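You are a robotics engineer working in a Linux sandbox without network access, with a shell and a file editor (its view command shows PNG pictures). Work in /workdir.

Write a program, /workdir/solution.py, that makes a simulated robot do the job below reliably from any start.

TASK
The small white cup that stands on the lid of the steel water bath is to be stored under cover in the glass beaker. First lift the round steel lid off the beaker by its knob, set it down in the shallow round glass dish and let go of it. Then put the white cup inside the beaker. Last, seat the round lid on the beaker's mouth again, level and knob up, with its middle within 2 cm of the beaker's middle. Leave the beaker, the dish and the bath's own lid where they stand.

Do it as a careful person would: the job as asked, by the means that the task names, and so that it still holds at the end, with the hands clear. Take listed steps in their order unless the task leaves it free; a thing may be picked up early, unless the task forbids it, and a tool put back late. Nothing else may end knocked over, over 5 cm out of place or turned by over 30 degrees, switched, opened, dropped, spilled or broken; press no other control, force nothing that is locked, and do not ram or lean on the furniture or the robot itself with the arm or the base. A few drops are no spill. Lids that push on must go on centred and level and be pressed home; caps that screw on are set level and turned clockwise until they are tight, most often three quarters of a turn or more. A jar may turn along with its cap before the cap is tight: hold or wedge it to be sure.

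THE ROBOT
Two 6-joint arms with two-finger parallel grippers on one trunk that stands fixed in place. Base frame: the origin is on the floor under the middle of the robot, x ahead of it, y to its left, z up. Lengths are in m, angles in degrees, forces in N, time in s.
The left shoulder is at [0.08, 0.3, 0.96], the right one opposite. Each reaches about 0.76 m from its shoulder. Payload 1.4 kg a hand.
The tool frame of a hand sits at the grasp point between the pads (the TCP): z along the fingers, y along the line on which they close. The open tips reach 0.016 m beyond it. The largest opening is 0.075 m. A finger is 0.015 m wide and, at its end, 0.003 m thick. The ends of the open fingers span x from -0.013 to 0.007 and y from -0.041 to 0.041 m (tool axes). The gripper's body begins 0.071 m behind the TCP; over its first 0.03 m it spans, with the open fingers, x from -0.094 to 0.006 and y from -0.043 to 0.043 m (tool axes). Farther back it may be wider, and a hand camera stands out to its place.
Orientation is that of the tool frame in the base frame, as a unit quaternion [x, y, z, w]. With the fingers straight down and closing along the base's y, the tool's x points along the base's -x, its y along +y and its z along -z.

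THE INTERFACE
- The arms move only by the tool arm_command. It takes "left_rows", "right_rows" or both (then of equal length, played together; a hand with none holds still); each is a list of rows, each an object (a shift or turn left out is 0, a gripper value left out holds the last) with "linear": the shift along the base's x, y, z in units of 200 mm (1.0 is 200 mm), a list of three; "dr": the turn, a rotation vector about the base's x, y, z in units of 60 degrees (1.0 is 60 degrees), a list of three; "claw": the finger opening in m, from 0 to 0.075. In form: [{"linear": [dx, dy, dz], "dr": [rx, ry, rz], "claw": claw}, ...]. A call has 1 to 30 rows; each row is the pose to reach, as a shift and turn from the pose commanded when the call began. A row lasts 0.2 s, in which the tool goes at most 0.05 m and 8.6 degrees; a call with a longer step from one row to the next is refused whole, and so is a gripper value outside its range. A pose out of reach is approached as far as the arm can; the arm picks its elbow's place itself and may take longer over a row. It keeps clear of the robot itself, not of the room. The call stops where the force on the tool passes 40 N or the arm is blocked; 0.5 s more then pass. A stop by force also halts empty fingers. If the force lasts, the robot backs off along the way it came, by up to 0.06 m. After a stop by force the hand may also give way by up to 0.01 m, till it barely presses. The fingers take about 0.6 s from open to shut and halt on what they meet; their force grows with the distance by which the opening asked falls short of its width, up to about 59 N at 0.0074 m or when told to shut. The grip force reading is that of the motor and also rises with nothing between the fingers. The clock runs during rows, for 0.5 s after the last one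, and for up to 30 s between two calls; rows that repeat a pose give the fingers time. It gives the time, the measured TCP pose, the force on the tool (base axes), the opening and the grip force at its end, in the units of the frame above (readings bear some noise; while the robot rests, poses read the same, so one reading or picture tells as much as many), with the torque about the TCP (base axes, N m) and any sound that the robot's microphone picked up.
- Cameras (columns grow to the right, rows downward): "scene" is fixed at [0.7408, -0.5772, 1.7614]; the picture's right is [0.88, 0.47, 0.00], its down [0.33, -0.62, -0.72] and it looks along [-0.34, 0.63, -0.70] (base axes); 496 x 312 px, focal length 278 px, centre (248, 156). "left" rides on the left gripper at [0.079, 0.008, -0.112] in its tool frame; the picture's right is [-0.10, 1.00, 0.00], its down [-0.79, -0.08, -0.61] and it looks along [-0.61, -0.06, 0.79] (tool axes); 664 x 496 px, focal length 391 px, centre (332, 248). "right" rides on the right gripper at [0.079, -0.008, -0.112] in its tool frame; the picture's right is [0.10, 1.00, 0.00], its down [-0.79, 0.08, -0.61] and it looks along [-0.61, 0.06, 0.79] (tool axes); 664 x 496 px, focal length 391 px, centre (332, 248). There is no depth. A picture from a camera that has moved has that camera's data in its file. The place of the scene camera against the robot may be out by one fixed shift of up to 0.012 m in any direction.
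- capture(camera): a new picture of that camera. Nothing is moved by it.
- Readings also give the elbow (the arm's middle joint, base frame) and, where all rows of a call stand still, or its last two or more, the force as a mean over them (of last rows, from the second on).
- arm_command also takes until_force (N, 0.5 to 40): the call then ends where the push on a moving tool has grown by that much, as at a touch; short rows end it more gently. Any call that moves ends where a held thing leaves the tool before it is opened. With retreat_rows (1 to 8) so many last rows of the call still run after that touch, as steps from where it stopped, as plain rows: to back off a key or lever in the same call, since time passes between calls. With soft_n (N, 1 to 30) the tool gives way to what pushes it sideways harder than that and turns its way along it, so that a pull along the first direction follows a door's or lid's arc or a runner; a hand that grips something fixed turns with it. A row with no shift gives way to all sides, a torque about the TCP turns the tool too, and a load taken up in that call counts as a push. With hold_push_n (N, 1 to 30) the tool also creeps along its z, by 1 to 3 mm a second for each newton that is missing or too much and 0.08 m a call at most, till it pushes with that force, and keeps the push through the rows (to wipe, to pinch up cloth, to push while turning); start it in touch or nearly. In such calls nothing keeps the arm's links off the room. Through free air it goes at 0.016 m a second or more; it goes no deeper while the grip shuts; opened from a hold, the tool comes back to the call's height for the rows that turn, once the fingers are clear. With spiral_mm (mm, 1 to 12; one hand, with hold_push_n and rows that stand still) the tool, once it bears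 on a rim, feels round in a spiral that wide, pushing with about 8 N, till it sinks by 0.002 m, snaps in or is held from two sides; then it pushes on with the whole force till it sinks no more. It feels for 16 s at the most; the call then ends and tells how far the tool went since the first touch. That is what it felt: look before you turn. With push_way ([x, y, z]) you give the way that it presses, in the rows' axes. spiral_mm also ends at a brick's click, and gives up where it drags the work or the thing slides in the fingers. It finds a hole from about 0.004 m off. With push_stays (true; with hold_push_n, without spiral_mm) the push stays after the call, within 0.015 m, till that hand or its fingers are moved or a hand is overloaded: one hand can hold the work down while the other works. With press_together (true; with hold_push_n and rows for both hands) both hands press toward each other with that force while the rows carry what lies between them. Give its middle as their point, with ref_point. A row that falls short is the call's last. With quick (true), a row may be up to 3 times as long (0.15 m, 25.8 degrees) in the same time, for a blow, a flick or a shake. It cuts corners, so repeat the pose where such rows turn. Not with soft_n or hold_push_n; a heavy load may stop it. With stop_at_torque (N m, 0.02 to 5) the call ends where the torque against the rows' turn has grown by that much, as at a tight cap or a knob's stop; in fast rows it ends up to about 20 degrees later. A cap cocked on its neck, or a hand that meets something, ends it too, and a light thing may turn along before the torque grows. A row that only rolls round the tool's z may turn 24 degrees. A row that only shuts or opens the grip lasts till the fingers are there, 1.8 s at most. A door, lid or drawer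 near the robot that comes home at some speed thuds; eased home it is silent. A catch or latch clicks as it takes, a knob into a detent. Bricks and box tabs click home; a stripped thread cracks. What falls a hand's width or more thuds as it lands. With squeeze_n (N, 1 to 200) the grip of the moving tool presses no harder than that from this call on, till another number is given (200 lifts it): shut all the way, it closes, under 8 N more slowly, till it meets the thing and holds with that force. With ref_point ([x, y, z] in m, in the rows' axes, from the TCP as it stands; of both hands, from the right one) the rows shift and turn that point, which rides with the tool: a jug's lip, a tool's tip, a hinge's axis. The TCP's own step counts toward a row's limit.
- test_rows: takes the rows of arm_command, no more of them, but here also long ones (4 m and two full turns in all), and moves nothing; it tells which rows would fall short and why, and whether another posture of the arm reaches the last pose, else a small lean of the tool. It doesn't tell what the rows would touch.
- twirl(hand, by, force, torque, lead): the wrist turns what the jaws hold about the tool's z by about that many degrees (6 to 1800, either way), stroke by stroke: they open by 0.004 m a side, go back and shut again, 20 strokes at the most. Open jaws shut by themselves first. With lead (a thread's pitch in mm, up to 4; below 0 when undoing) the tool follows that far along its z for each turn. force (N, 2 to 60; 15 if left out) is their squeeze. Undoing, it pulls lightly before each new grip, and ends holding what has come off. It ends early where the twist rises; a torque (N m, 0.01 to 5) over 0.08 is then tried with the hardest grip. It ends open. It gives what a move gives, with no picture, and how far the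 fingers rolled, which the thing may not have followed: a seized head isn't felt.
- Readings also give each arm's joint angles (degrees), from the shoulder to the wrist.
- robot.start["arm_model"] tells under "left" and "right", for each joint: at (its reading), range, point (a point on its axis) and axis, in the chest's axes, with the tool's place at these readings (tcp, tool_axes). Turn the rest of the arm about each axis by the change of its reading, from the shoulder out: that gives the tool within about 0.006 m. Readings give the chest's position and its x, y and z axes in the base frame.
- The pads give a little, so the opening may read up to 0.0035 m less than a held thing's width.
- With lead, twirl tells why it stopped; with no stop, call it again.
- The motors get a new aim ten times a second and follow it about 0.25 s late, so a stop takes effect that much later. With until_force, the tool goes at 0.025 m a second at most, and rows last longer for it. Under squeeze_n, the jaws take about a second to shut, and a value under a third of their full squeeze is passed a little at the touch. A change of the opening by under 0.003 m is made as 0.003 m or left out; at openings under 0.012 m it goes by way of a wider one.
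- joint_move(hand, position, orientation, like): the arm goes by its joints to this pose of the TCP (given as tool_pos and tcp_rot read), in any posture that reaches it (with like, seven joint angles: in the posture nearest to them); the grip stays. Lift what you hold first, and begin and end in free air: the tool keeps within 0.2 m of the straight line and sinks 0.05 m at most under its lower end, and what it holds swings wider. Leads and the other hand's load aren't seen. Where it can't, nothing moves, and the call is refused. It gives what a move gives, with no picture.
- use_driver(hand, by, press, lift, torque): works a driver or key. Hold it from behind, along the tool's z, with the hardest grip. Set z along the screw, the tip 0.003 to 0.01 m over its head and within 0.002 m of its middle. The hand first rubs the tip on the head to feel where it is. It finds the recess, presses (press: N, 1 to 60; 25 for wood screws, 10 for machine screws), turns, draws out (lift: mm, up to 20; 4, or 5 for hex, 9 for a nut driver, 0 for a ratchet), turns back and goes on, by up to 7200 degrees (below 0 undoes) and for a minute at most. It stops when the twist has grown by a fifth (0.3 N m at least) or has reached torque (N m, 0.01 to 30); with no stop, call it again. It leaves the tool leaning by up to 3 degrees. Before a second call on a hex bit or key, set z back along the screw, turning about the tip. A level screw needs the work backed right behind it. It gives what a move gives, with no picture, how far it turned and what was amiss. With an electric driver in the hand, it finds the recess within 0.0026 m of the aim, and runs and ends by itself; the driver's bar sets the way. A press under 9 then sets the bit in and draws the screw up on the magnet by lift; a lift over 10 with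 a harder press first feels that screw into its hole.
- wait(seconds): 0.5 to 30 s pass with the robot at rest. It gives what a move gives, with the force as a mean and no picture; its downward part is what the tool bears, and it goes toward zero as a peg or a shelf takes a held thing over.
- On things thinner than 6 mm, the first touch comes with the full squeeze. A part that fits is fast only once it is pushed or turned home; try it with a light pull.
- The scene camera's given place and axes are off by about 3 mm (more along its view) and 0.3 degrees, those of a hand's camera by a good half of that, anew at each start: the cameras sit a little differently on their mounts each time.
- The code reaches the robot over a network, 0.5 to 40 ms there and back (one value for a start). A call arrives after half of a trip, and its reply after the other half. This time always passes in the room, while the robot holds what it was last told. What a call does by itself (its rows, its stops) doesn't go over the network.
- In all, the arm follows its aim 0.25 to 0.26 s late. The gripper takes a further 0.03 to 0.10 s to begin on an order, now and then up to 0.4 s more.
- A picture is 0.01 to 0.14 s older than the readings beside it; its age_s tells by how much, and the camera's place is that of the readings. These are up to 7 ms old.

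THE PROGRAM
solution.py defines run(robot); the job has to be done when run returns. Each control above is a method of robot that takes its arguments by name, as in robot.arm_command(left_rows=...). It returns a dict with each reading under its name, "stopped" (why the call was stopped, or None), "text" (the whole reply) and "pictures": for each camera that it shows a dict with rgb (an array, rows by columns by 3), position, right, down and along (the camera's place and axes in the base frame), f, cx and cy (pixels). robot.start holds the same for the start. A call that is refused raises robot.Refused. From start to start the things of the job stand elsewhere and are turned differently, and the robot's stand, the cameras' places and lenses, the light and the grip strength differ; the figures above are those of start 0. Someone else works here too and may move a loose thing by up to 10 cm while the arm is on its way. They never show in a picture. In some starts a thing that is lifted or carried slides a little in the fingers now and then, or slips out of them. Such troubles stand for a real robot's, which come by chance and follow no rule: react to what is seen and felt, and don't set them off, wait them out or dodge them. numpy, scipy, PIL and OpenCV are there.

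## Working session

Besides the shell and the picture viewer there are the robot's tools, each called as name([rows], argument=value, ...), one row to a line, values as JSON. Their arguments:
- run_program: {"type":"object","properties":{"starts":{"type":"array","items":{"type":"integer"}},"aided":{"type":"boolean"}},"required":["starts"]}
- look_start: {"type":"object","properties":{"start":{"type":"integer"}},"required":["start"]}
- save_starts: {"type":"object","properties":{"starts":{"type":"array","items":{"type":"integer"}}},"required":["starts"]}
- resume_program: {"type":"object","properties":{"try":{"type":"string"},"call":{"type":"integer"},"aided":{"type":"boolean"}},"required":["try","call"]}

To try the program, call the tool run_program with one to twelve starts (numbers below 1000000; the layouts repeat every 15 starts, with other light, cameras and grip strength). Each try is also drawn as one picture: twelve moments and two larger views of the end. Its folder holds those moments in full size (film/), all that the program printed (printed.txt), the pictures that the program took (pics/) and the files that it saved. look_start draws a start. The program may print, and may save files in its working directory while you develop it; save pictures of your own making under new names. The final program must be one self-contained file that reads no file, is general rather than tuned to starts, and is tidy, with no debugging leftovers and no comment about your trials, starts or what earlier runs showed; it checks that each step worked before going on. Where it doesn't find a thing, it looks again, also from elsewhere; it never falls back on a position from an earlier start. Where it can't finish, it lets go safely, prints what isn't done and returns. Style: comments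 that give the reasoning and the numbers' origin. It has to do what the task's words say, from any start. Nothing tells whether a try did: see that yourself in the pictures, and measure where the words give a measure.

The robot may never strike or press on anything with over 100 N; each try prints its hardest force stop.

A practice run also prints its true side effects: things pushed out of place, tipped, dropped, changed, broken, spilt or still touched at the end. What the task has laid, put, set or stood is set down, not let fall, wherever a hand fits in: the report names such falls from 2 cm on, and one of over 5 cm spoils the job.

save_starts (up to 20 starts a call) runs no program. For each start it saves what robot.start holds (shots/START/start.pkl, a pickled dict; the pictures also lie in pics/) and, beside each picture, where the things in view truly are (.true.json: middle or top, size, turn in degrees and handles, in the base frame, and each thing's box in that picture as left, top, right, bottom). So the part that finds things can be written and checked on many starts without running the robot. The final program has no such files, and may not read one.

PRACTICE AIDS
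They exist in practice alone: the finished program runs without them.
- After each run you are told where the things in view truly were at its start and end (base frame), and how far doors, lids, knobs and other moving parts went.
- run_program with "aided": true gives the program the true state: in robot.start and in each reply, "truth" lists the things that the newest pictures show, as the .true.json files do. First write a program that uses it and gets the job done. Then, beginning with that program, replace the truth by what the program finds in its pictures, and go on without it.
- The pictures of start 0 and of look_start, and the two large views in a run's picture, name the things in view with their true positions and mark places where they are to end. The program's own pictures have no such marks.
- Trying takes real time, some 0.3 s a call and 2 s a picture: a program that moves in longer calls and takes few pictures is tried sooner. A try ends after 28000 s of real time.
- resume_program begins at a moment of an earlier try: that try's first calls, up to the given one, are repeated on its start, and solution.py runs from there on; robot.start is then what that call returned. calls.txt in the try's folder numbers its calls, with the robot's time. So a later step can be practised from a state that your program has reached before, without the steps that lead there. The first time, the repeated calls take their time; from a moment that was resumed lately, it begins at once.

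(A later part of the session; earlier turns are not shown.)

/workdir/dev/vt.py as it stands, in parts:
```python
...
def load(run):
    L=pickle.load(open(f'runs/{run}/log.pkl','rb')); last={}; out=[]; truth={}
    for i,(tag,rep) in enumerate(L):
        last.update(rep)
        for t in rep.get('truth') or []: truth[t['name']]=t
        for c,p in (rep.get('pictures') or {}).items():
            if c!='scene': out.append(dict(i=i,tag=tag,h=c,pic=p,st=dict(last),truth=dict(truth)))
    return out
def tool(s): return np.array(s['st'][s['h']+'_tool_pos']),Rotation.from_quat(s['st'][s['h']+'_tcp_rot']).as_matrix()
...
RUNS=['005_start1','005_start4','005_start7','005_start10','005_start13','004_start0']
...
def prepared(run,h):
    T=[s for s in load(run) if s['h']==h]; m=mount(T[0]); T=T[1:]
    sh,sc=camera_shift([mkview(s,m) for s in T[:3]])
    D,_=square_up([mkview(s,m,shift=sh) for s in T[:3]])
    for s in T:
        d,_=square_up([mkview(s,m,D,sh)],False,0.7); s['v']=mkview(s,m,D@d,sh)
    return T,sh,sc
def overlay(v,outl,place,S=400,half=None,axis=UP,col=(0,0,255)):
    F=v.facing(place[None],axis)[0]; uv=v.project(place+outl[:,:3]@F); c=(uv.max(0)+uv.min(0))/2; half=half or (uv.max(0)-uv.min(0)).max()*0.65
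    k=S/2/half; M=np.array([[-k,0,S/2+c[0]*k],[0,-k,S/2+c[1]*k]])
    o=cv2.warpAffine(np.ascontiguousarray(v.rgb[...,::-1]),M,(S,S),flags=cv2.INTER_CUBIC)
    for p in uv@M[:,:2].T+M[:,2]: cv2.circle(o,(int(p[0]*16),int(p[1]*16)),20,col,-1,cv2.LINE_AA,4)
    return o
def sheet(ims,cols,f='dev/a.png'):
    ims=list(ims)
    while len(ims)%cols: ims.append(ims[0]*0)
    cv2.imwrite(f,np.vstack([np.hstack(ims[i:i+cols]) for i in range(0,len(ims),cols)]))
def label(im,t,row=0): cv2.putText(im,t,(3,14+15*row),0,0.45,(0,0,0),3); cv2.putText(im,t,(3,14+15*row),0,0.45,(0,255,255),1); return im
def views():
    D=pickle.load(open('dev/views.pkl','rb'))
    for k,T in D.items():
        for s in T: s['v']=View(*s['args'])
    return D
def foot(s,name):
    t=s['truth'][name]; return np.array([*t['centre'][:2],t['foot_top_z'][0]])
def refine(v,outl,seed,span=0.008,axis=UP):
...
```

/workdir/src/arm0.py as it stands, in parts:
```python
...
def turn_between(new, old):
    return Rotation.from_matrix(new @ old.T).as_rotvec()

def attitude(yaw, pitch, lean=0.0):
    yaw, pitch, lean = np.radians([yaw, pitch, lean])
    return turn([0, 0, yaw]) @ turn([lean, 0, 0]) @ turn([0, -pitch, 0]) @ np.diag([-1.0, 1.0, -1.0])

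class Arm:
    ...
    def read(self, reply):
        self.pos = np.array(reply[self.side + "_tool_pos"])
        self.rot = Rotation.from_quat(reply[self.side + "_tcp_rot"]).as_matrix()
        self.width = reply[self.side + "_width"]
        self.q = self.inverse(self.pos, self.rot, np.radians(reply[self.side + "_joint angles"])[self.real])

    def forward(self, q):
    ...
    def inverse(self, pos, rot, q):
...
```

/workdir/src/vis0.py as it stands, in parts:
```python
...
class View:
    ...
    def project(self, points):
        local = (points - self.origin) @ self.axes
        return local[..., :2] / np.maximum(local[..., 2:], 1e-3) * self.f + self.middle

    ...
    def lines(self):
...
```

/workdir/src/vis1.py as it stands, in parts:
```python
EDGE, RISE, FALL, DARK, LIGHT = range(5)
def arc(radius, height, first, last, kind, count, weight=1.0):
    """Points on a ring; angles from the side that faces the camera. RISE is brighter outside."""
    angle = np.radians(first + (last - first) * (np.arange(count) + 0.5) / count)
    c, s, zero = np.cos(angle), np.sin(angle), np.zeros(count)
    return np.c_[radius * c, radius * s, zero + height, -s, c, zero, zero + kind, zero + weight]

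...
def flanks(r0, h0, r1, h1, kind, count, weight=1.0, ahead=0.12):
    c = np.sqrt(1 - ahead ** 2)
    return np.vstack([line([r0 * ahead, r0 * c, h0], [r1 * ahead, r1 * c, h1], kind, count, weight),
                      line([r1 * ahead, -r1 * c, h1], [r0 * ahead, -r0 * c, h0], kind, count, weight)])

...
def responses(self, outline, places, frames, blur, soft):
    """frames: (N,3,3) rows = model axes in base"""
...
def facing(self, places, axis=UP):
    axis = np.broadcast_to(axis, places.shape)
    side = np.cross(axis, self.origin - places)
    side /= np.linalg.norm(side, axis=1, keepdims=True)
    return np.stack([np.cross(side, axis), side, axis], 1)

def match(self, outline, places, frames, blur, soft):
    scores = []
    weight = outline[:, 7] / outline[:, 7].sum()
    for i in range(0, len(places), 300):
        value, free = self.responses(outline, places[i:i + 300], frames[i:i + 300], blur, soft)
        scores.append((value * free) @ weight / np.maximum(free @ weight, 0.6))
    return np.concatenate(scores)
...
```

View /workdir/dev/a.png

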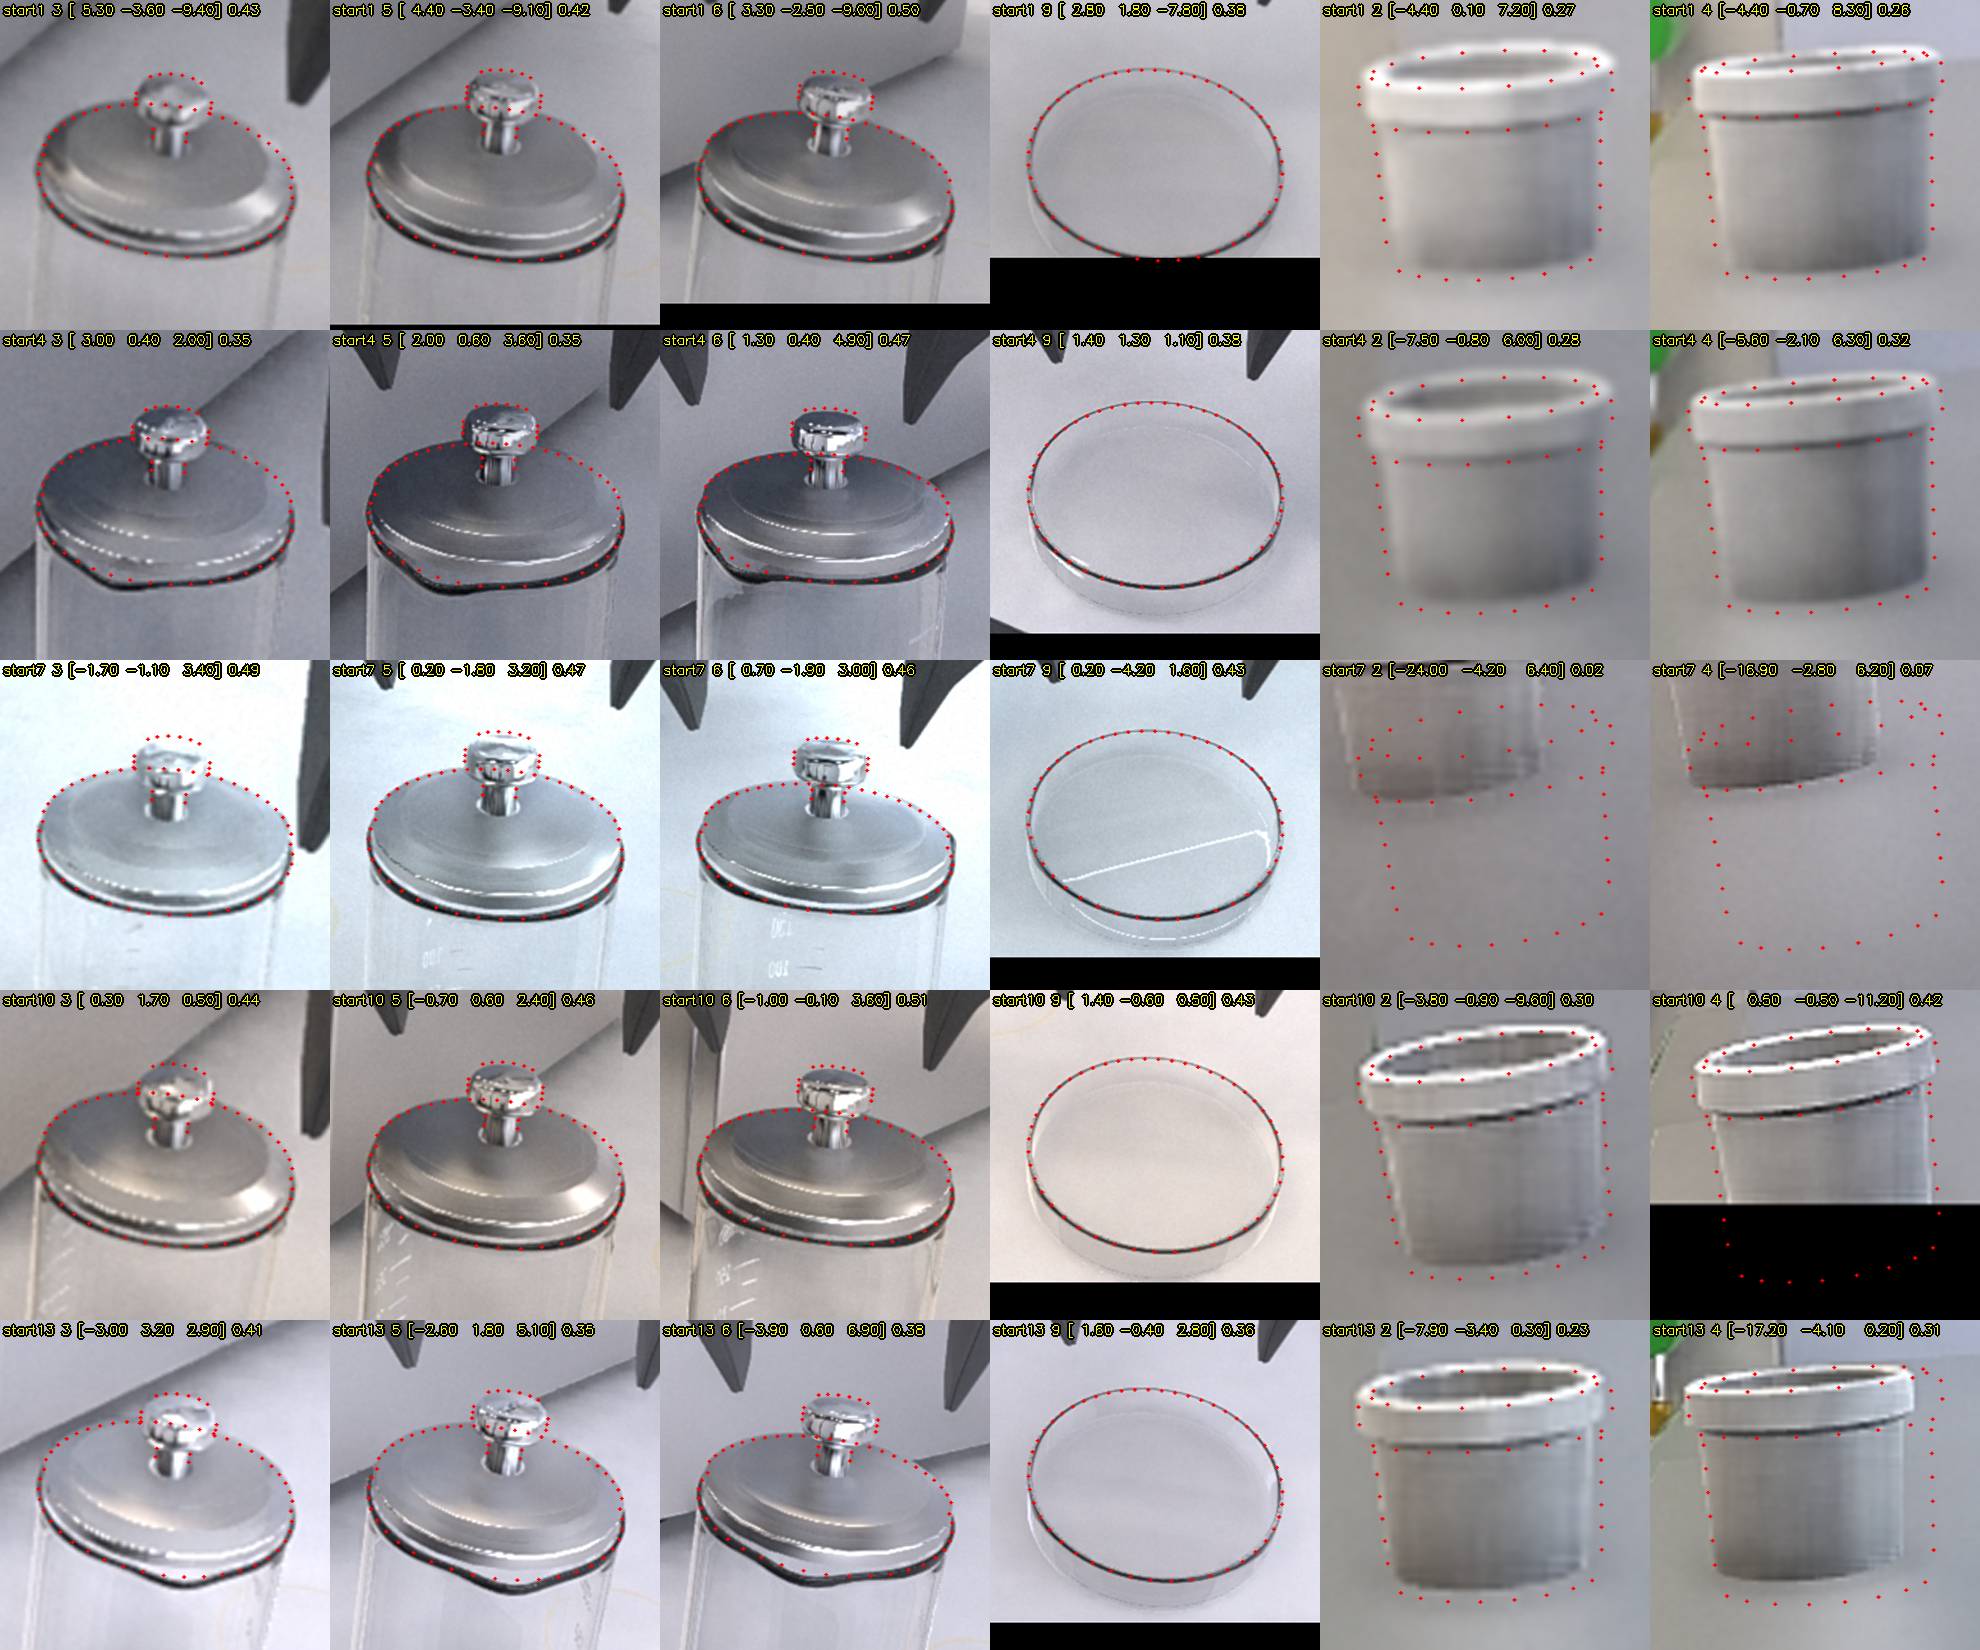

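```bash
cd /workdir; cat > dev/t5.py <<'E'
exec(open('dev/vt.py').read())
from scipy.optimize import least_squares
LID=np.vstack([arc(0.034,0.003,90,270,EDGE,24),arc(0.0345,-0.001,-100,100,DARK,24),flanks(0.010,0.020,0.010,0.025,EDGE,3),arc(0.009,0.0255,120,240,EDGE,6),flanks(0.0045,0.010,0.0045,0.015,EDGE,2)])
DISH=arc(0.0435,0.0135,0,360,DARK,48)
CUP=np.vstack([arc(0.0138,0.0205,0,360,LIGHT,16),flanks(0.015,0.017,0.015,0.021,EDGE,2),flanks(0.0125,0.001,0.0135,0.016,EDGE,6),arc(0.0125,0,-70,70,RISE,8),arc(0.0145,0.0165,-70,70,FALL,8)])
OUT={}
for run in RUNS[:5]:
  L0=pickle.load(open(f'runs/{run}/log.pkl','rb'))[0][1]
  class R: start=L0
  for h in ('right','left'):
    T,sh,_=prepared(run,h); a=Arm(R,h); obs=[]
    for k,s in enumerate(T):
        a.read(s['st']); v=s['v']; n,l=v.lines(); n=n@v.rot; m=n@v.rot.T; ax=np.abs(m).argmin(1); ok=np.abs(m).min(1)<0.012
        o=dict(q=a.q,n=n[ok],l=l[ok],ax=ax[ok],th=[])
        dy=turn_between(tool(s)[1].T@v.rot,np.eye(3))[1]
        for name,outl in ((('plug',LID),('petri dish',DISH)) if h=='right' else (('small white cup',CUP),)):
            if h=='left' and k>7: continue
            f=foot(s,name); uv=v.project(f+[0,0,0.01])
            if not(40<uv[0]<620 and 20<uv[1]<300): continue
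            p,sc=refine(v,outl,f+[0,0,dy*(0.17 if h=='right' else 0.23)],0.010)
            if sc>0.22: o['th'].append((name,(p-v.pos)@v.rot,f,np.linalg.norm(p-v.origin)))
        obs.append(o)
    def parts(x):
        A=[];B=[]
        for o in obs:
            p,r,_=a.forward(o['q']+np.radians(x)); A.append((o['n']@r.T)[np.arange(len(o['ax'])),o['ax']]*o['l']/40/0.01)
            for name,c,f,d in o['th']: B.append((p+r@c-f)*1e3)
        return np.concatenate(A),np.array(B)
    sd=np.array([0.5,0.5,0.5,3,3,3])
    r=least_squares(lambda x:np.r_[parts(x)[0],x/sd*3],np.zeros(6),loss='soft_l1'); A,B=parts(r.x)
    print(run,h,'lines',r.x,'rms',A.std().round(2),'pos mean',B.mean(0),'sd',B.std(0),len(B))
    r=least_squares(lambda x:np.r_[parts(x)[0],x/sd,parts(x)[1].ravel()/1.0],np.zeros(6),loss='soft_l1'); A,B=parts(r.x)
    print('                  both ',r.x,'rms',A.std().round(2),'pos mean',B.mean(0),'sd',B.std(0),flush=True)
    OUT[run,h]=r.x
E
time python dev/t5.py
```

```text
005_start1 right lines [-0.01 -0.03 -0.03 -3.08 -0.28 -2.47] rms 0.88 pos mean [14.89 -1.70 -2.79] sd [ 0.66  1.17  1.45] 11
                  both  [ 0.58 -2.90  2.02 -2.22  0.10 -2.01] rms 0.9 pos mean [ 0.74 -0.45 -0.42] sd [ 0.98  3.03  2.54]
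005_start1 left lines [ 0.06  0.02  0.02  1.82  0.14  1.87] rms 0.73 pos mean [-9.70 -2.15  2.04] sd [ 3.41  1.50  0.62] 8
                  both  [-0.11  1.39 -0.80  1.22  0.00  1.80] rms 0.74 pos mean [-1.69 -0.98 -0.61] sd [ 3.07  2.49  1.59]
005_start4 right lines [-0.05  0.02  0.02  1.11  0.06  1.00] rms 0.86 pos mean [-1.96 -0.67 -0.08] sd [ 0.83  0.79  1.41] 8
                  both  [-0.05  0.53 -0.54  1.16  0.05  1.00] rms 0.86 pos mean [ 0.07  0.15  0.03] sd [ 0.79  0.88  0.97]
005_start4 left lines [ 0.75  0.02  0.02  1.81  0.94  1.19] rms 1.1 pos mean [-9.43 -4.36 -1.31] sd [ 3.19  1.55  0.64] 8
                  both  [ 0.34  2.02 -2.30  2.08  0.61  1.04] rms 1.12 pos mean [-1.82 -0.98 -0.86] sd [ 3.20  1.39  0.96]
005_start7 right lines [ 0.12  0.02  0.02  0.98 -0.22 -0.98] rms 0.87 pos mean [-2.70  0.08 -0.20] sd [ 1.42  1.05  1.35] 13
                  both  [ 0.31  0.58 -0.63  1.07 -0.06 -0.80] rms 0.87 pos mean [-0.23  0.13 -0.00] sd [ 1.35  1.23  1.11]
005_start7 left lines [ 0.33  0.03  0.03  4.94  0.23 -1.41] rms 0.7 pos mean [-23.41   1.98   7.04] sd [ 6.39  2.91  3.40] 7
                  both  [ 0.04  5.03 -5.22  5.12  0.01 -1.55] rms 0.7 pos mean [-3.21 -1.00 -0.93] sd [ 5.75  3.56  2.36]
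005_start10 right lines [ 0.10  0.02  0.02  1.10  1.29 -2.92] rms 0.81 pos mean [-2.36 -4.82 -1.57] sd [ 1.07  1.49  1.41] 14
                  both  [ 0.93  0.89 -1.22  1.52  1.75 -2.24] rms 0.8 pos mean [-0.21 -0.49 -0.22] sd [ 1.10  1.64  1.24]
005_start10 left lines [ 0.23 -0.03 -0.03 -2.42  1.38 -1.16] rms 0.63 pos mean [ 5.53  3.55 -1.73] sd [ 4.61  1.24  0.62] 8
                  both  [ 0.66 -0.60  0.11 -2.00  1.73 -1.01] rms 0.63 pos mean [ 1.63  1.10  0.07] sd [ 4.70  1.22  0.75]
005_start13 right lines [ 0.22  0.02  0.02  1.66  2.84 -5.04] rms 0.85 pos mean [-4.59 -9.72  0.20] sd [ 1.75  1.29  1.49] 11
                  both  [ 1.45  1.48 -1.46  1.74  3.49 -4.07] rms 0.89 pos mean [-0.22 -2.60 -0.07] sd [ 1.26  3.16  1.05]
005_start13 left lines [ 0.73 -0.00 -0.00 -0.08  1.57  2.47] rms 0.8 pos mean [-3.04 -4.11 -1.17] sd [ 4.66  1.01  0.81] 8
                  both  [ 0.33  0.86 -1.20  0.24  1.28  2.35] rms 0.81 pos mean [-1.04 -1.23 -0.71] sd [ 4.81  0.91  0.85]
real	0m37.346s
user	0m32.041s
sys	0m5.509s
```

```bash
cd /workdir; python - <<'E'
s=open('dev/t5.py').read()
i=s.index("    def parts(x):")
s=s[:i]+"    OUT[run,h]=obs\npickle.dump(OUT,open('dev/obs.pkl','wb'))\n"
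open('dev/t5.py','w').write(s)
E
python dev/t5.py; cat > dev/t6.py <<'E'
exec(open('dev/vt.py').read())
from scipy.optimize import least_squares
OUT=pickle.load(open('dev/obs.pkl','rb'))
class R: start=pickle.load(open('shots/0/start.pkl','rb'))
for ref in ((0.307,0.885,0),(0.40,0.95,0),(0.48,0.93,0),(0.35,1.05,0)):
  print('ref',ref); tot=[]
  for (run,h),obs in OUT.items():
    a=Arm(R,h); qr=a.inverse(np.array([ref[0],a.pos[1],ref[1]]),attitude(0,ref[2]),a.q); Ji=np.linalg.inv(a.forward(qr)[2])
    def parts(x):
        A=[];B=[]
        for o in obs:
            p,r,_=a.forward(o['q']+Ji[:,3:]@np.radians(x)); A.append((o['n']@r.T)[np.arange(len(o['ax'])),o['ax']]*o['l']/40/0.01)
            for name,c,f,d in o['th']: B.append((p+r@c-f)*1e3)
        return np.concatenate(A),np.array(B)
    r=least_squares(lambda x:parts(x)[0],np.zeros(3),loss='soft_l1'); A,B=parts(r.x); tot.append(np.median(B,0))
    print('  ',run,h[0],r.x,'rms',A.std().round(2),'pos',np.median(B,0),'sd',B.std(0))
  print('   total',np.std(tot,0))
E
python dev/t6.py
```

```text
ref (0.307, 0.885, 0)
   005_start1 r [ 0.07 -3.14  2.54] rms 0.89 pos [ 1.77 -1.67 -2.30] sd [ 0.96  2.68  2.31]
   005_start1 l [-0.28  1.89  2.14] rms 0.75 pos [-1.16  2.10 -0.85] sd [ 3.17  2.55  1.54]
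   005_start4 r [ 0.01  1.15 -1.07] rms 0.85 pos [ 2.45  0.07 -0.46] sd [ 0.78  1.14  0.66]
   005_start4 l [ 0.54  1.91  0.79] rms 1.13 pos [-0.78  0.18 -2.06] sd [ 3.10  1.34  0.86]
   005_start7 r [ 0.28  1.02  1.08] rms 0.87 pos [ 1.19 -2.06 -0.66] sd [ 1.41  1.54  1.05]
   005_start7 l [ 0.39  5.00 -1.81] rms 0.7 pos [-2.96 -3.36 -1.41] sd [ 5.68  3.51  2.58]
   005_start10 r [-2.20  1.25  3.30] rms 0.86 pos [-0.45  3.67 -1.63] sd [ 1.81  2.29  1.17]
   005_start10 l [ 2.71 -2.50 -2.57] rms 0.73 pos [-4.47 -6.95  1.12] sd [ 4.74  2.41  1.78]
   005_start13 r [-4.79  1.87  5.89] rms 1.24 pos [-1.33  7.99 -0.04] sd [ 4.59  5.30  1.24]
   005_start13 l [ 1.48 -0.09  1.86] rms 0.8 pos [-2.61 -2.81 -1.24] sd [ 4.64  0.97  0.89]
   total [ 2.08  3.94  0.96]
ref (0.4, 0.95, 0)
   005_start1 r [ 0.14 -3.14  2.51] rms 0.89 pos [ 1.76 -2.42 -6.41] sd [ 1.42  2.52  2.14]
   005_start1 l [-0.14  1.88  2.02] rms 0.74 pos [-2.43  0.70  0.65] sd [ 3.34  2.29  1.47]
   005_start4 r [-0.02  1.15 -1.06] rms 0.85 pos [ 2.29  0.25  0.93] sd [ 0.66  1.05  0.71]
   005_start4 l [ 0.42  1.91  0.83] rms 1.14 pos [-2.00  0.12 -1.11] sd [ 3.30  1.10  0.93]
   005_start7 r [ 0.29  1.02  1.08] rms 0.88 pos [ 1.03 -1.98  0.51] sd [ 1.36  1.55  1.07]
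   005_start7 l [ 0.22  4.98 -1.70] rms 0.7 pos [-6.85 -1.29  1.88] sd [ 5.94  3.23  1.95]
   005_start10 r [-1.90  1.21  3.20] rms 0.81 pos [ 0.14  0.58  0.07] sd [ 1.25  1.99  1.21]
   005_start10 l [ 2.17 -2.50 -2.01] rms 0.66 pos [-3.29 -1.86 -0.68] sd [ 4.76  1.74  1.70]
   005_start13 r [-4.13  1.83  5.67] rms 1.0 pos [-1.08  2.76  2.27] sd [ 2.43  4.17  1.16]
   005_start13 l [ 1.26 -0.08  2.00] rms 0.81 pos [-2.98 -2.04 -1.19] sd [ 4.61  0.89  1.02]
   total [ 2.63  1.58  2.31]
ref (0.48, 0.93, 0)
   005_start1 r [ 0.17 -3.14  2.50] rms 0.89 pos [ -2.38  -4.04 -16.96] sd [ 3.16  3.67  2.32]
   005_start1 l [-0.08  1.88  1.98] rms 0.74 pos [-3.41  0.18  2.75] sd [ 3.69  2.14  2.02]
   005_start4 r [-0.04  1.15 -1.06] rms 0.86 pos [ 3.59  1.06  3.87] sd [ 0.67  1.09  0.98]
   005_start4 l [ 0.39  1.91  0.84] rms 1.14 pos [-1.81  0.23  1.46] sd [ 3.85  1.02  1.66]
   005_start7 r [ 0.29  1.02  1.08] rms 0.88 pos [ 2.61 -2.28  3.48] sd [ 1.35  1.76  1.07]
   005_start7 l [ 0.15  4.98 -1.66] rms 0.7 pos [-7.46 -0.65  4.70] sd [ 6.49  2.75  2.85]
   005_start10 r [-1.75  1.20  3.16] rms 0.8 pos [ 2.30 -0.26  3.39] sd [ 1.18  2.21  1.32]
   005_start10 l [ 1.93 -2.49 -1.80] rms 0.64 pos [-3.59  0.05 -3.95] sd [ 4.88  1.52  2.65]
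   005_start13 r [-3.83  1.80  5.56] rms 0.93 pos [ 1.35  1.54  7.15] sd [ 1.64  4.47  1.14]
   005_start13 l [ 1.18 -0.08  2.05] rms 0.82 pos [-3.12 -1.82 -1.27] sd [ 4.58  0.88  1.08]
   total [ 3.34  1.59  6.51]
ref (0.35, 1.05, 0)
   005_start1 r [ 0.11 -3.14  2.53] rms 0.89 pos [ 1.51 -2.15 -4.37] sd [ 1.17  2.67  2.25]
   005_start1 l [-0.20  1.88  2.07] rms 0.74 pos [-1.62  1.31 -0.13] sd [ 3.25  2.43  1.52]
   005_start4 r [-0.01  1.15 -1.06] rms 0.85 pos [ 2.41  0.21  0.23] sd [ 0.71  1.10  0.68]
   005_start4 l [ 0.47  1.91  0.82] rms 1.14 pos [-1.25  0.25 -1.58] sd [ 3.20  1.23  0.88]
   005_start7 r [ 0.28  1.02  1.08] rms 0.88 pos [ 1.19 -2.09 -0.05] sd [ 1.38  1.56  1.06]
   005_start7 l [ 0.29  4.99 -1.75] rms 0.7 pos [-4.58 -2.27  0.29] sd [ 5.80  3.38  2.23]
   005_start10 r [-2.03  1.23  3.25] rms 0.83 pos [ 0.12  1.97 -0.75] sd [ 1.48  2.13  1.19]
   005_start10 l [ 2.42 -2.50 -2.24] rms 0.68 pos [-4.09 -3.97  0.17] sd [ 4.75  2.04  1.75]
   005_start13 r [-4.42  1.85  5.77] rms 1.1 pos [-0.56  4.65  1.14] sd [ 3.37  4.70  1.18]
   005_start13 l [ 1.35 -0.09  1.94] rms 0.81 pos [-2.84 -2.32 -1.21] sd [ 4.62  0.91  0.97]
   total [ 2.24  2.46  1.46]
```

```bash
cd /workdir; cat > dev/t6.py <<'E'
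exec(open('dev/vt.py').read())
from scipy.optimize import least_squares
OUT=pickle.load(open('dev/obs.pkl','rb'))
tot=[]
for (run,h),obs in OUT.items():
    class R: start=pickle.load(open(f'shots/{run[9:]}/start.pkl','rb'))
    a=Arm(R,h)
    def parts(x):
        A=[];B=[]; off=np.r_[0,0,0,np.radians(x)]; c0=a.forward(a.q+off)[0]-a.pos
        for o in obs:
            p,r,_=a.forward(o['q']+off); A.append((o['n']@r.T)[np.arange(len(o['ax'])),o['ax']]*o['l']/40/0.01)
            for name,c,f,d in o['th']: B.append((p-c0+r@c-f)*1e3)
        return np.concatenate(A),np.array(B)
    r=least_squares(lambda x:parts(x)[0],np.zeros(3),loss='soft_l1'); A,B=parts(r.x); tot.append(np.median(B,0))
    print('  ',run,h[0],a.pos[2],r.x,'rms',A.std().round(2),'pos',np.median(B,0),'sd',B.std(0))
print('   total',np.std(tot,0))
E
python dev/t6.py
```

```text
   005_start1 r 0.8842 [-3.14 -0.28 -2.46] rms 0.88 pos [ 1.70 -0.52 -0.77] sd [ 0.69  1.23  1.43]
   005_start1 l 0.8843 [ 1.88  0.09  1.85] rms 0.73 pos [-0.86 -0.74  0.67] sd [ 3.42  1.49  0.59]
   005_start4 r 1.0346 [ 1.16  0.09  1.04] rms 0.86 pos [ 1.81 -4.15 -0.99] sd [ 0.83  0.74  1.44]
   005_start4 l 1.0337 [ 1.91  0.29  0.85] rms 1.15 pos [-1.18 -2.98 -2.77] sd [ 3.09  1.07  0.67]
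   005_start7 r 0.8863 [ 1.02 -0.30 -1.08] rms 0.88 pos [-1.75 -4.26 -0.01] sd [ 1.43  1.12  1.38]
   005_start7 l 0.8858 [ 4.97 -0.05 -1.57] rms 0.71 pos [-1.56  2.83  1.37] sd [ 6.47  2.92  3.35]
   005_start10 r 0.8843 [ 1.14  1.23 -3.01] rms 0.81 pos [ 2.35 -0.06 -2.03] sd [ 1.12  1.57  1.43]
   005_start10 l 0.8884 [-2.46  1.17 -1.24] rms 0.64 pos [-4.95  0.03 -0.00] sd [ 4.64  1.30  0.68]
   005_start13 r 1.034 [ 1.69  2.70 -5.22] rms 0.86 pos [ 6.49 -4.40 -1.97] sd [ 2.05  1.45  1.49]
   005_start13 l 1.0329 [-0.05  0.94  2.18] rms 0.84 pos [-4.03 -2.17 -0.83] sd [ 4.59  0.90  1.18]
   total [ 3.19  2.24  1.22]
```

```bash
cd /workdir; cat > dev/t7.py <<'E'
exec(open('dev/vt.py').read())
D=views()
def cup(x):
    r1,h1,rc,hc,rb,rt,hb=x
    return np.vstack([arc(r1,h1,0,360,LIGHT,20),flanks(rc,0.017,rc,0.0205,FALL,3),flanks(rb,0.002,rt,0.016,EDGE,8),arc(rb,hb,-75,75,RISE,10),arc(rc,hc,-75,75,FALL,10)])
x=np.array([0.0137,0.021,0.0148,0.0168,0.0122,0.0133,0.001])
I=[]
for (run,h),T in D.items():
    if h!='left' or run[:3]!='005': continue
    for i in range(0,7):
        s=T[i]; v=s['v']; f=foot(s,'small white cup')
        G=f+np.stack(np.meshgrid(np.arange(-.02,.021,.005),np.arange(-.01,.011,.001),np.arange(-.02,.03,.001)),-1).reshape(-1,3)
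        p=G[np.argmax(v.match(cup(x),G,v.facing(G),1.6,2.0))]; I.append([run,i,v,f,p])
def tot(x,sel): return np.mean([v.match(cup(x),p[None],v.facing(p[None]),1.0,2.0)[0] for _,_,v,_,p in sel])
for it in range(6):
    for e in I: e[4],e_sc=refine(e[2],cup(x),e[4],0.002)
    sel=[e for e in I if 2<=e[1]<=5]
    for k in (0,2,3,4,5,6):
        c=[x+np.eye(7)[k]*d for d in np.arange(-0.0008,0.00081,0.0001)]; x=c[np.argmax([tot(y,sel) for y in c])]
    print(x*1e3,tot(x,sel))
for run in RUNS[:5]:
    print(run,' '.join(f"{np.linalg.norm(p-v.origin):.2f}:{np.round((p-f)*1e3).astype(int)}".replace('  ',' ') for r,i,v,f,p in I if r==run))
sheet([label(overlay(v,cup(x),p,280),f'{r[4:]} {i} {v.match(cup(x),p[None],v.facing(p[None]),1.1,3.0)[0]:.2f}') for r,i,v,f,p in I],7)
E
time python dev/t7.py
```

```text
[ 13.50  21.00  14.70  17.20  11.90  13.30   0.30] 0.44984383186199617
[ 13.50  21.00  14.80  17.20  11.80  13.30   0.20] 0.4594058585921267
[ 13.40  21.00  14.80  17.20  11.70  13.20   0.10] 0.4614763473962927
[ 13.40  21.00  14.90  17.20  11.70  13.10   0.10] 0.46267761382261174
[ 13.40  21.00  14.90  17.20  11.70  13.10   0.00] 0.46299893576596984
[ 13.40  21.00  14.90  17.20  11.70  13.10   0.00] 0.4626437045049581
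005_start1 0.43:[-12 -2 10] 0.34:[-11  1 10] 0.28:[-8 0 8] 0.22:[-5 0 9] 0.19:[-7 -1 8] 0.20:[-5 3 8] 0.25:[-7 -4 9]
005_start4 0.38:[-9 -3 8] 0.34:[-11 -1  7] 0.28:[-7 -1 6] 0.22:[-4 -1 6] 0.19:[-7 -2 7] 0.20:[-5 1 6] 0.26:[-4 -3 6]
005_start7 0.42:[-23  5 23] 0.32:[-24 -1 26] 0.27:[-16  0 20] 0.22:[-11  7 21] 0.19:[-10  1 21] 0.20:[-7 2 22] 0.22:[-4 -3 28]
005_start10 0.43:[-13 -2 -7] 0.35:[-5 0 -9] 0.28:[-5 -1 -9] 0.23:[ 2  0 -11] 0.20:[ -2 -1 -11] 0.21:[ 1  2 -10] 0.26:[ 4  1 -11]
005_start13 0.39:[-14 -7  2] 0.34:[-7 -3 1] 0.28:[-7 -3 0] 0.23:[-1 -2 -1] 0.20:[-3 -2 -1] 0.20:[-2 0 -1] 0.26:[-1 -3 -2]
real	0m19.049s
user	0m12.370s
sys	0m6.984s
```

View /workdir/dev/a.png

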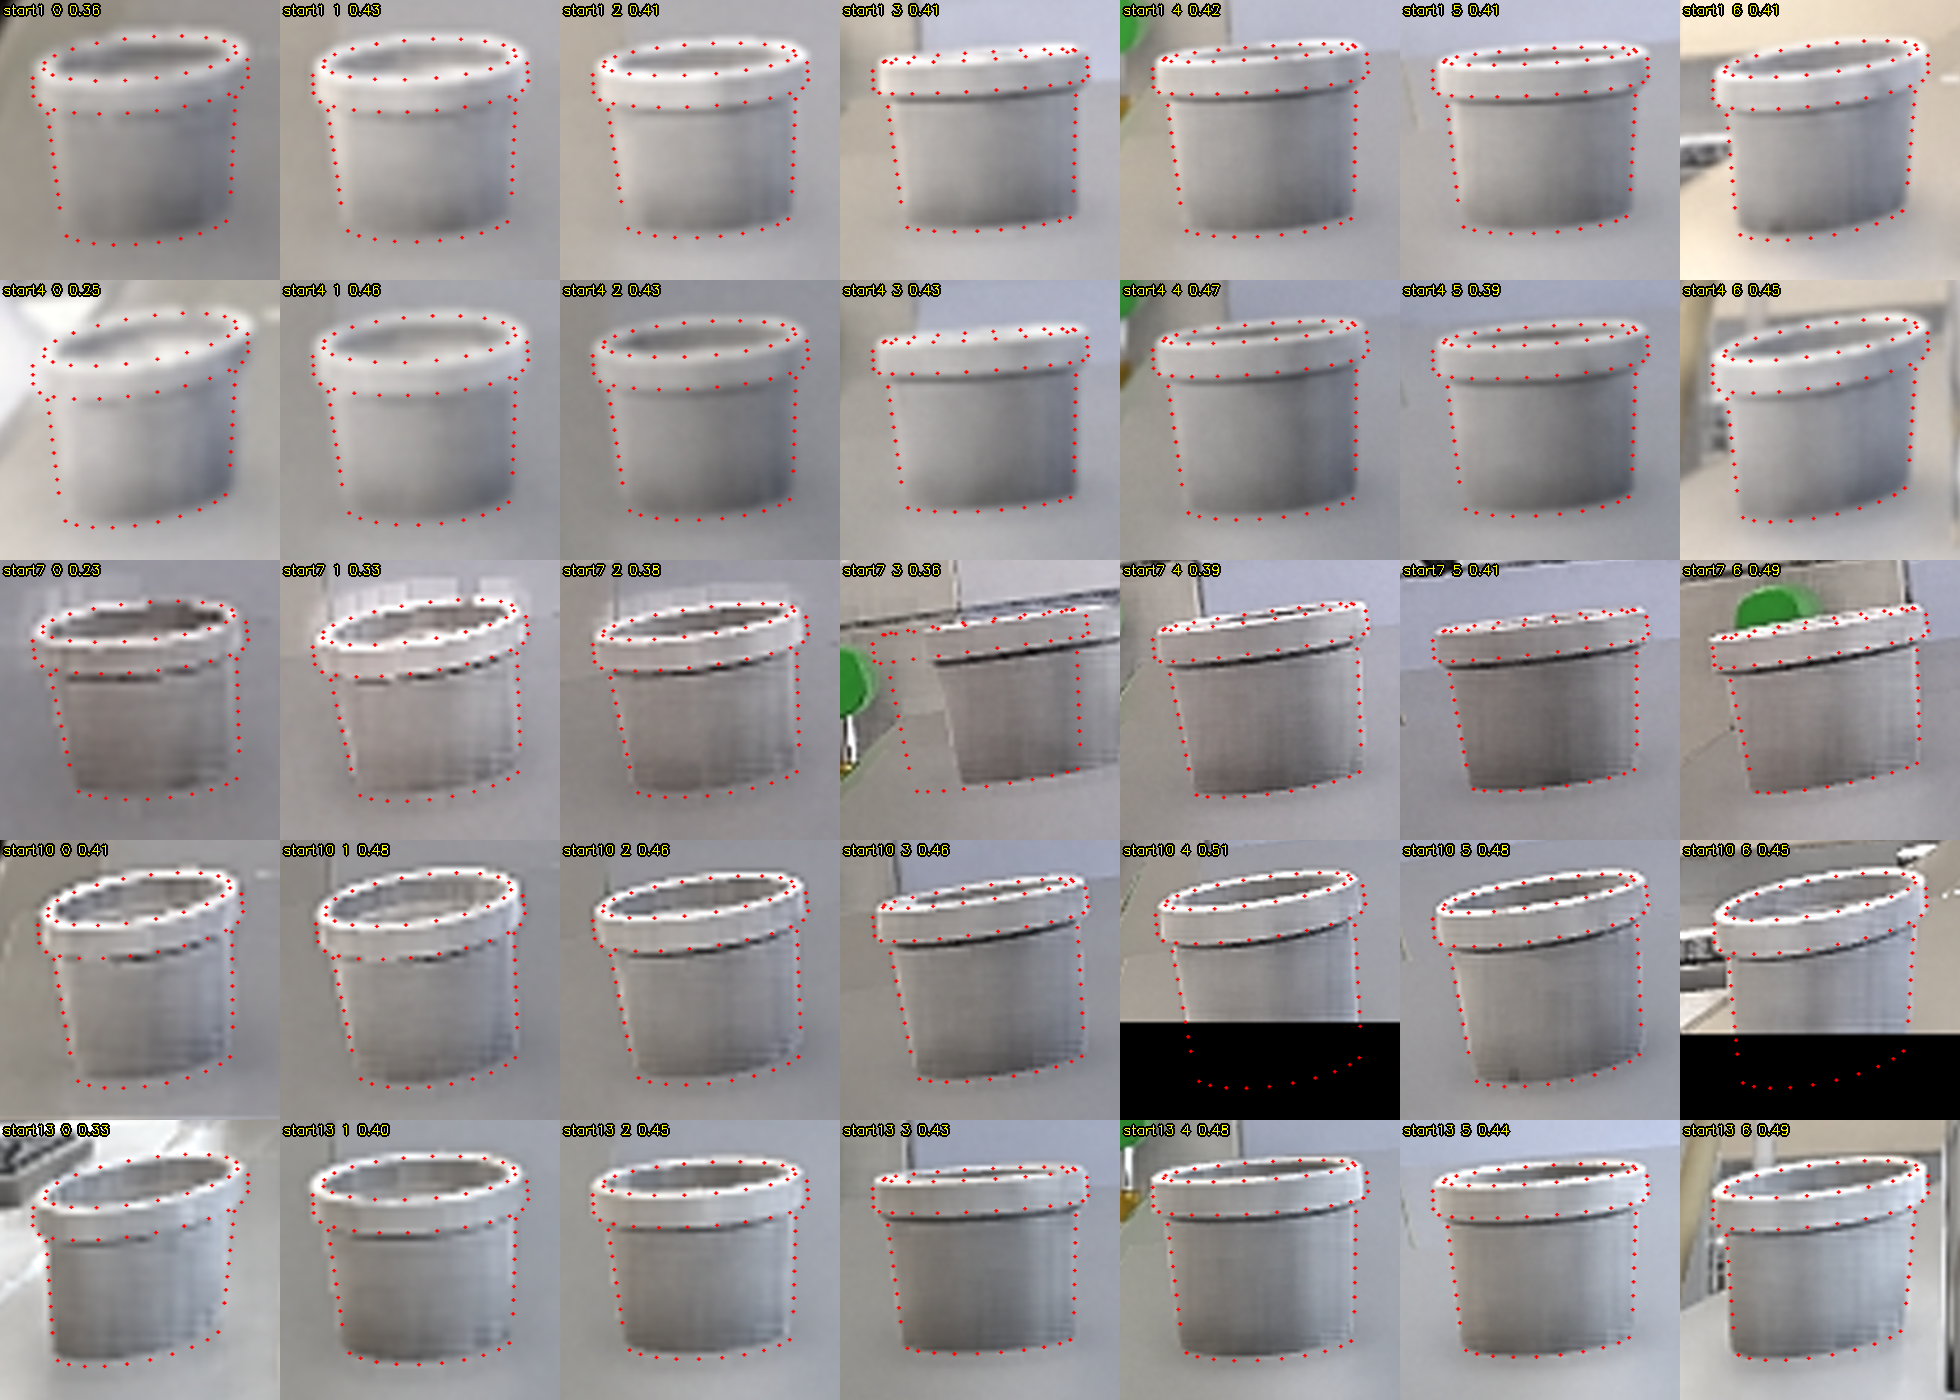

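```bash
cd /workdir; cat > dev/t8.py <<'E'
exec(open('dev/vt.py').read())
D=views()
LID=np.vstack([arc(0.034,0.003,90,270,EDGE,24),arc(0.0345,-0.001,-100,100,DARK,24),flanks(0.010,0.020,0.010,0.025,EDGE,3),arc(0.009,0.0255,120,240,EDGE,6),flanks(0.0045,0.010,0.0045,0.015,EDGE,2)])
I=[]
for (run,h),T in D.items():
    if h!='right' or run[:3]!='005': continue
    for i in (4,5,6,7):
        s=T[i]; v=s['v']; f=foot(s,'plug'); p,sc=refine(v,LID,f,0.012); I.append((v,p))
def rmap(I,a0,a1,kind,R,H):
    M=np.zeros((len(H),len(R)))
    O=np.vstack([arc(r,h,a0,a1,kind,16) for h in H for r in R])
    for v,p in I:
        for j in range(0,len(O),32000):
            val,free=v.responses(O[j:j+32000],p[None],v.facing(p[None]),0.9,3.0); M.ravel()[j//16:j//16+2000]+=(val*free).reshape(-1,16).mean(1)
    return M/len(I)
R=np.arange(0.002,0.040,0.0004); H=np.arange(0.030,-0.006,-0.0004); ims=[]
for a0,a1 in ((-90,90),(90,270)):
    for kind,nm in ((EDGE,'EDGE'),(RISE,'RISE'),(DARK,'DARK'),(LIGHT,'LIGHT')):
        M=rmap(I,a0,a1,kind,R,H)
        im=cv2.applyColorMap(np.clip((M+0.5)/1.1*255,0,255).astype(np.uint8),cv2.COLORMAP_JET); im=cv2.resize(im,None,fx=5,fy=5,interpolation=cv2.INTER_NEAREST); ims.append(label(im,f'{nm} {a0}'))
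        from scipy.ndimage import maximum_filter
        k=np.argwhere((M==maximum_filter(M,5))&(M>0.12)); k=sorted(k,key=lambda x:-M[tuple(x)])[:7]
        print(nm,a0,[(round(R[j]*1e3,1).item(),round(H[i]*1e3,1).item(),round(M[i,j],2).item()) for i,j in k])
    M=rmap(I,a0,a1,FALL,R,H); k=np.argwhere((M==maximum_filter(M,5))&(M>0.12)); k=sorted(k,key=lambda x:-M[tuple(x)])[:7]
    print('FALL',a0,[(round(R[j]*1e3,1).item(),round(H[i]*1e3,1).item(),round(M[i,j],2).item()) for i,j in k])
T=D['004_start0','right']
for i in (4,6,7,11,14,15,17,18):
    s=T[i]; nm='plug' if i<16 else 'lab beaker'; f=foot(s,nm)+[0,0,0.095*(i>15)]; ims.append(cv2.resize(overlay(s['v'],LID[:1]*0+LID[[0,12,23,36,55]],f,450),(475,450)))
sheet(ims,4)
E
time python dev/t8.py
```

```text
EDGE -90 [(35.2, -1.6, 0.74), (33.6, -0.8, 0.7), (35.2, 0.4, 0.7), (33.6, 3.6, 0.51), (6.4, 8.4, 0.38), (26.8, 6.8, 0.35), (26.4, -1.6, 0.32)]
RISE -90 [(35.2, -1.6, 0.65), (32.4, -0.0, 0.25), (3.2, 21.2, 0.21), (32.4, 4.4, 0.21), (26.8, 7.6, 0.19), (34.8, 2.4, 0.19), (6.8, -3.6, 0.18)]
DARK -90 [(34.4, -1.2, 0.46)]
LIGHT -90 [(33.2, -0.0, 0.3)]
FALL -90 [(33.6, -0.8, 0.69), (32.8, 2.8, 0.32), (5.6, 19.2, 0.27), (2.0, 22.8, 0.19), (6.4, 8.0, 0.13)]
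EDGE 90 [(33.6, 4.4, 0.45), (9.2, 25.2, 0.43), (26.8, 8.0, 0.35), (4.4, 22.4, 0.25), (2.0, 25.6, 0.24), (3.2, 25.2, 0.23), (2.0, 15.6, 0.21)]
RISE 90 [(33.6, 4.4, 0.32), (8.0, 25.6, 0.21), (2.0, 15.6, 0.18)]
DARK 90 []
LIGHT 90 []
FALL 90 [(3.2, 23.2, 0.21), (8.0, 21.2, 0.14)]
real	0m23.211s
user	0m10.669s
sys	0m12.884s
```

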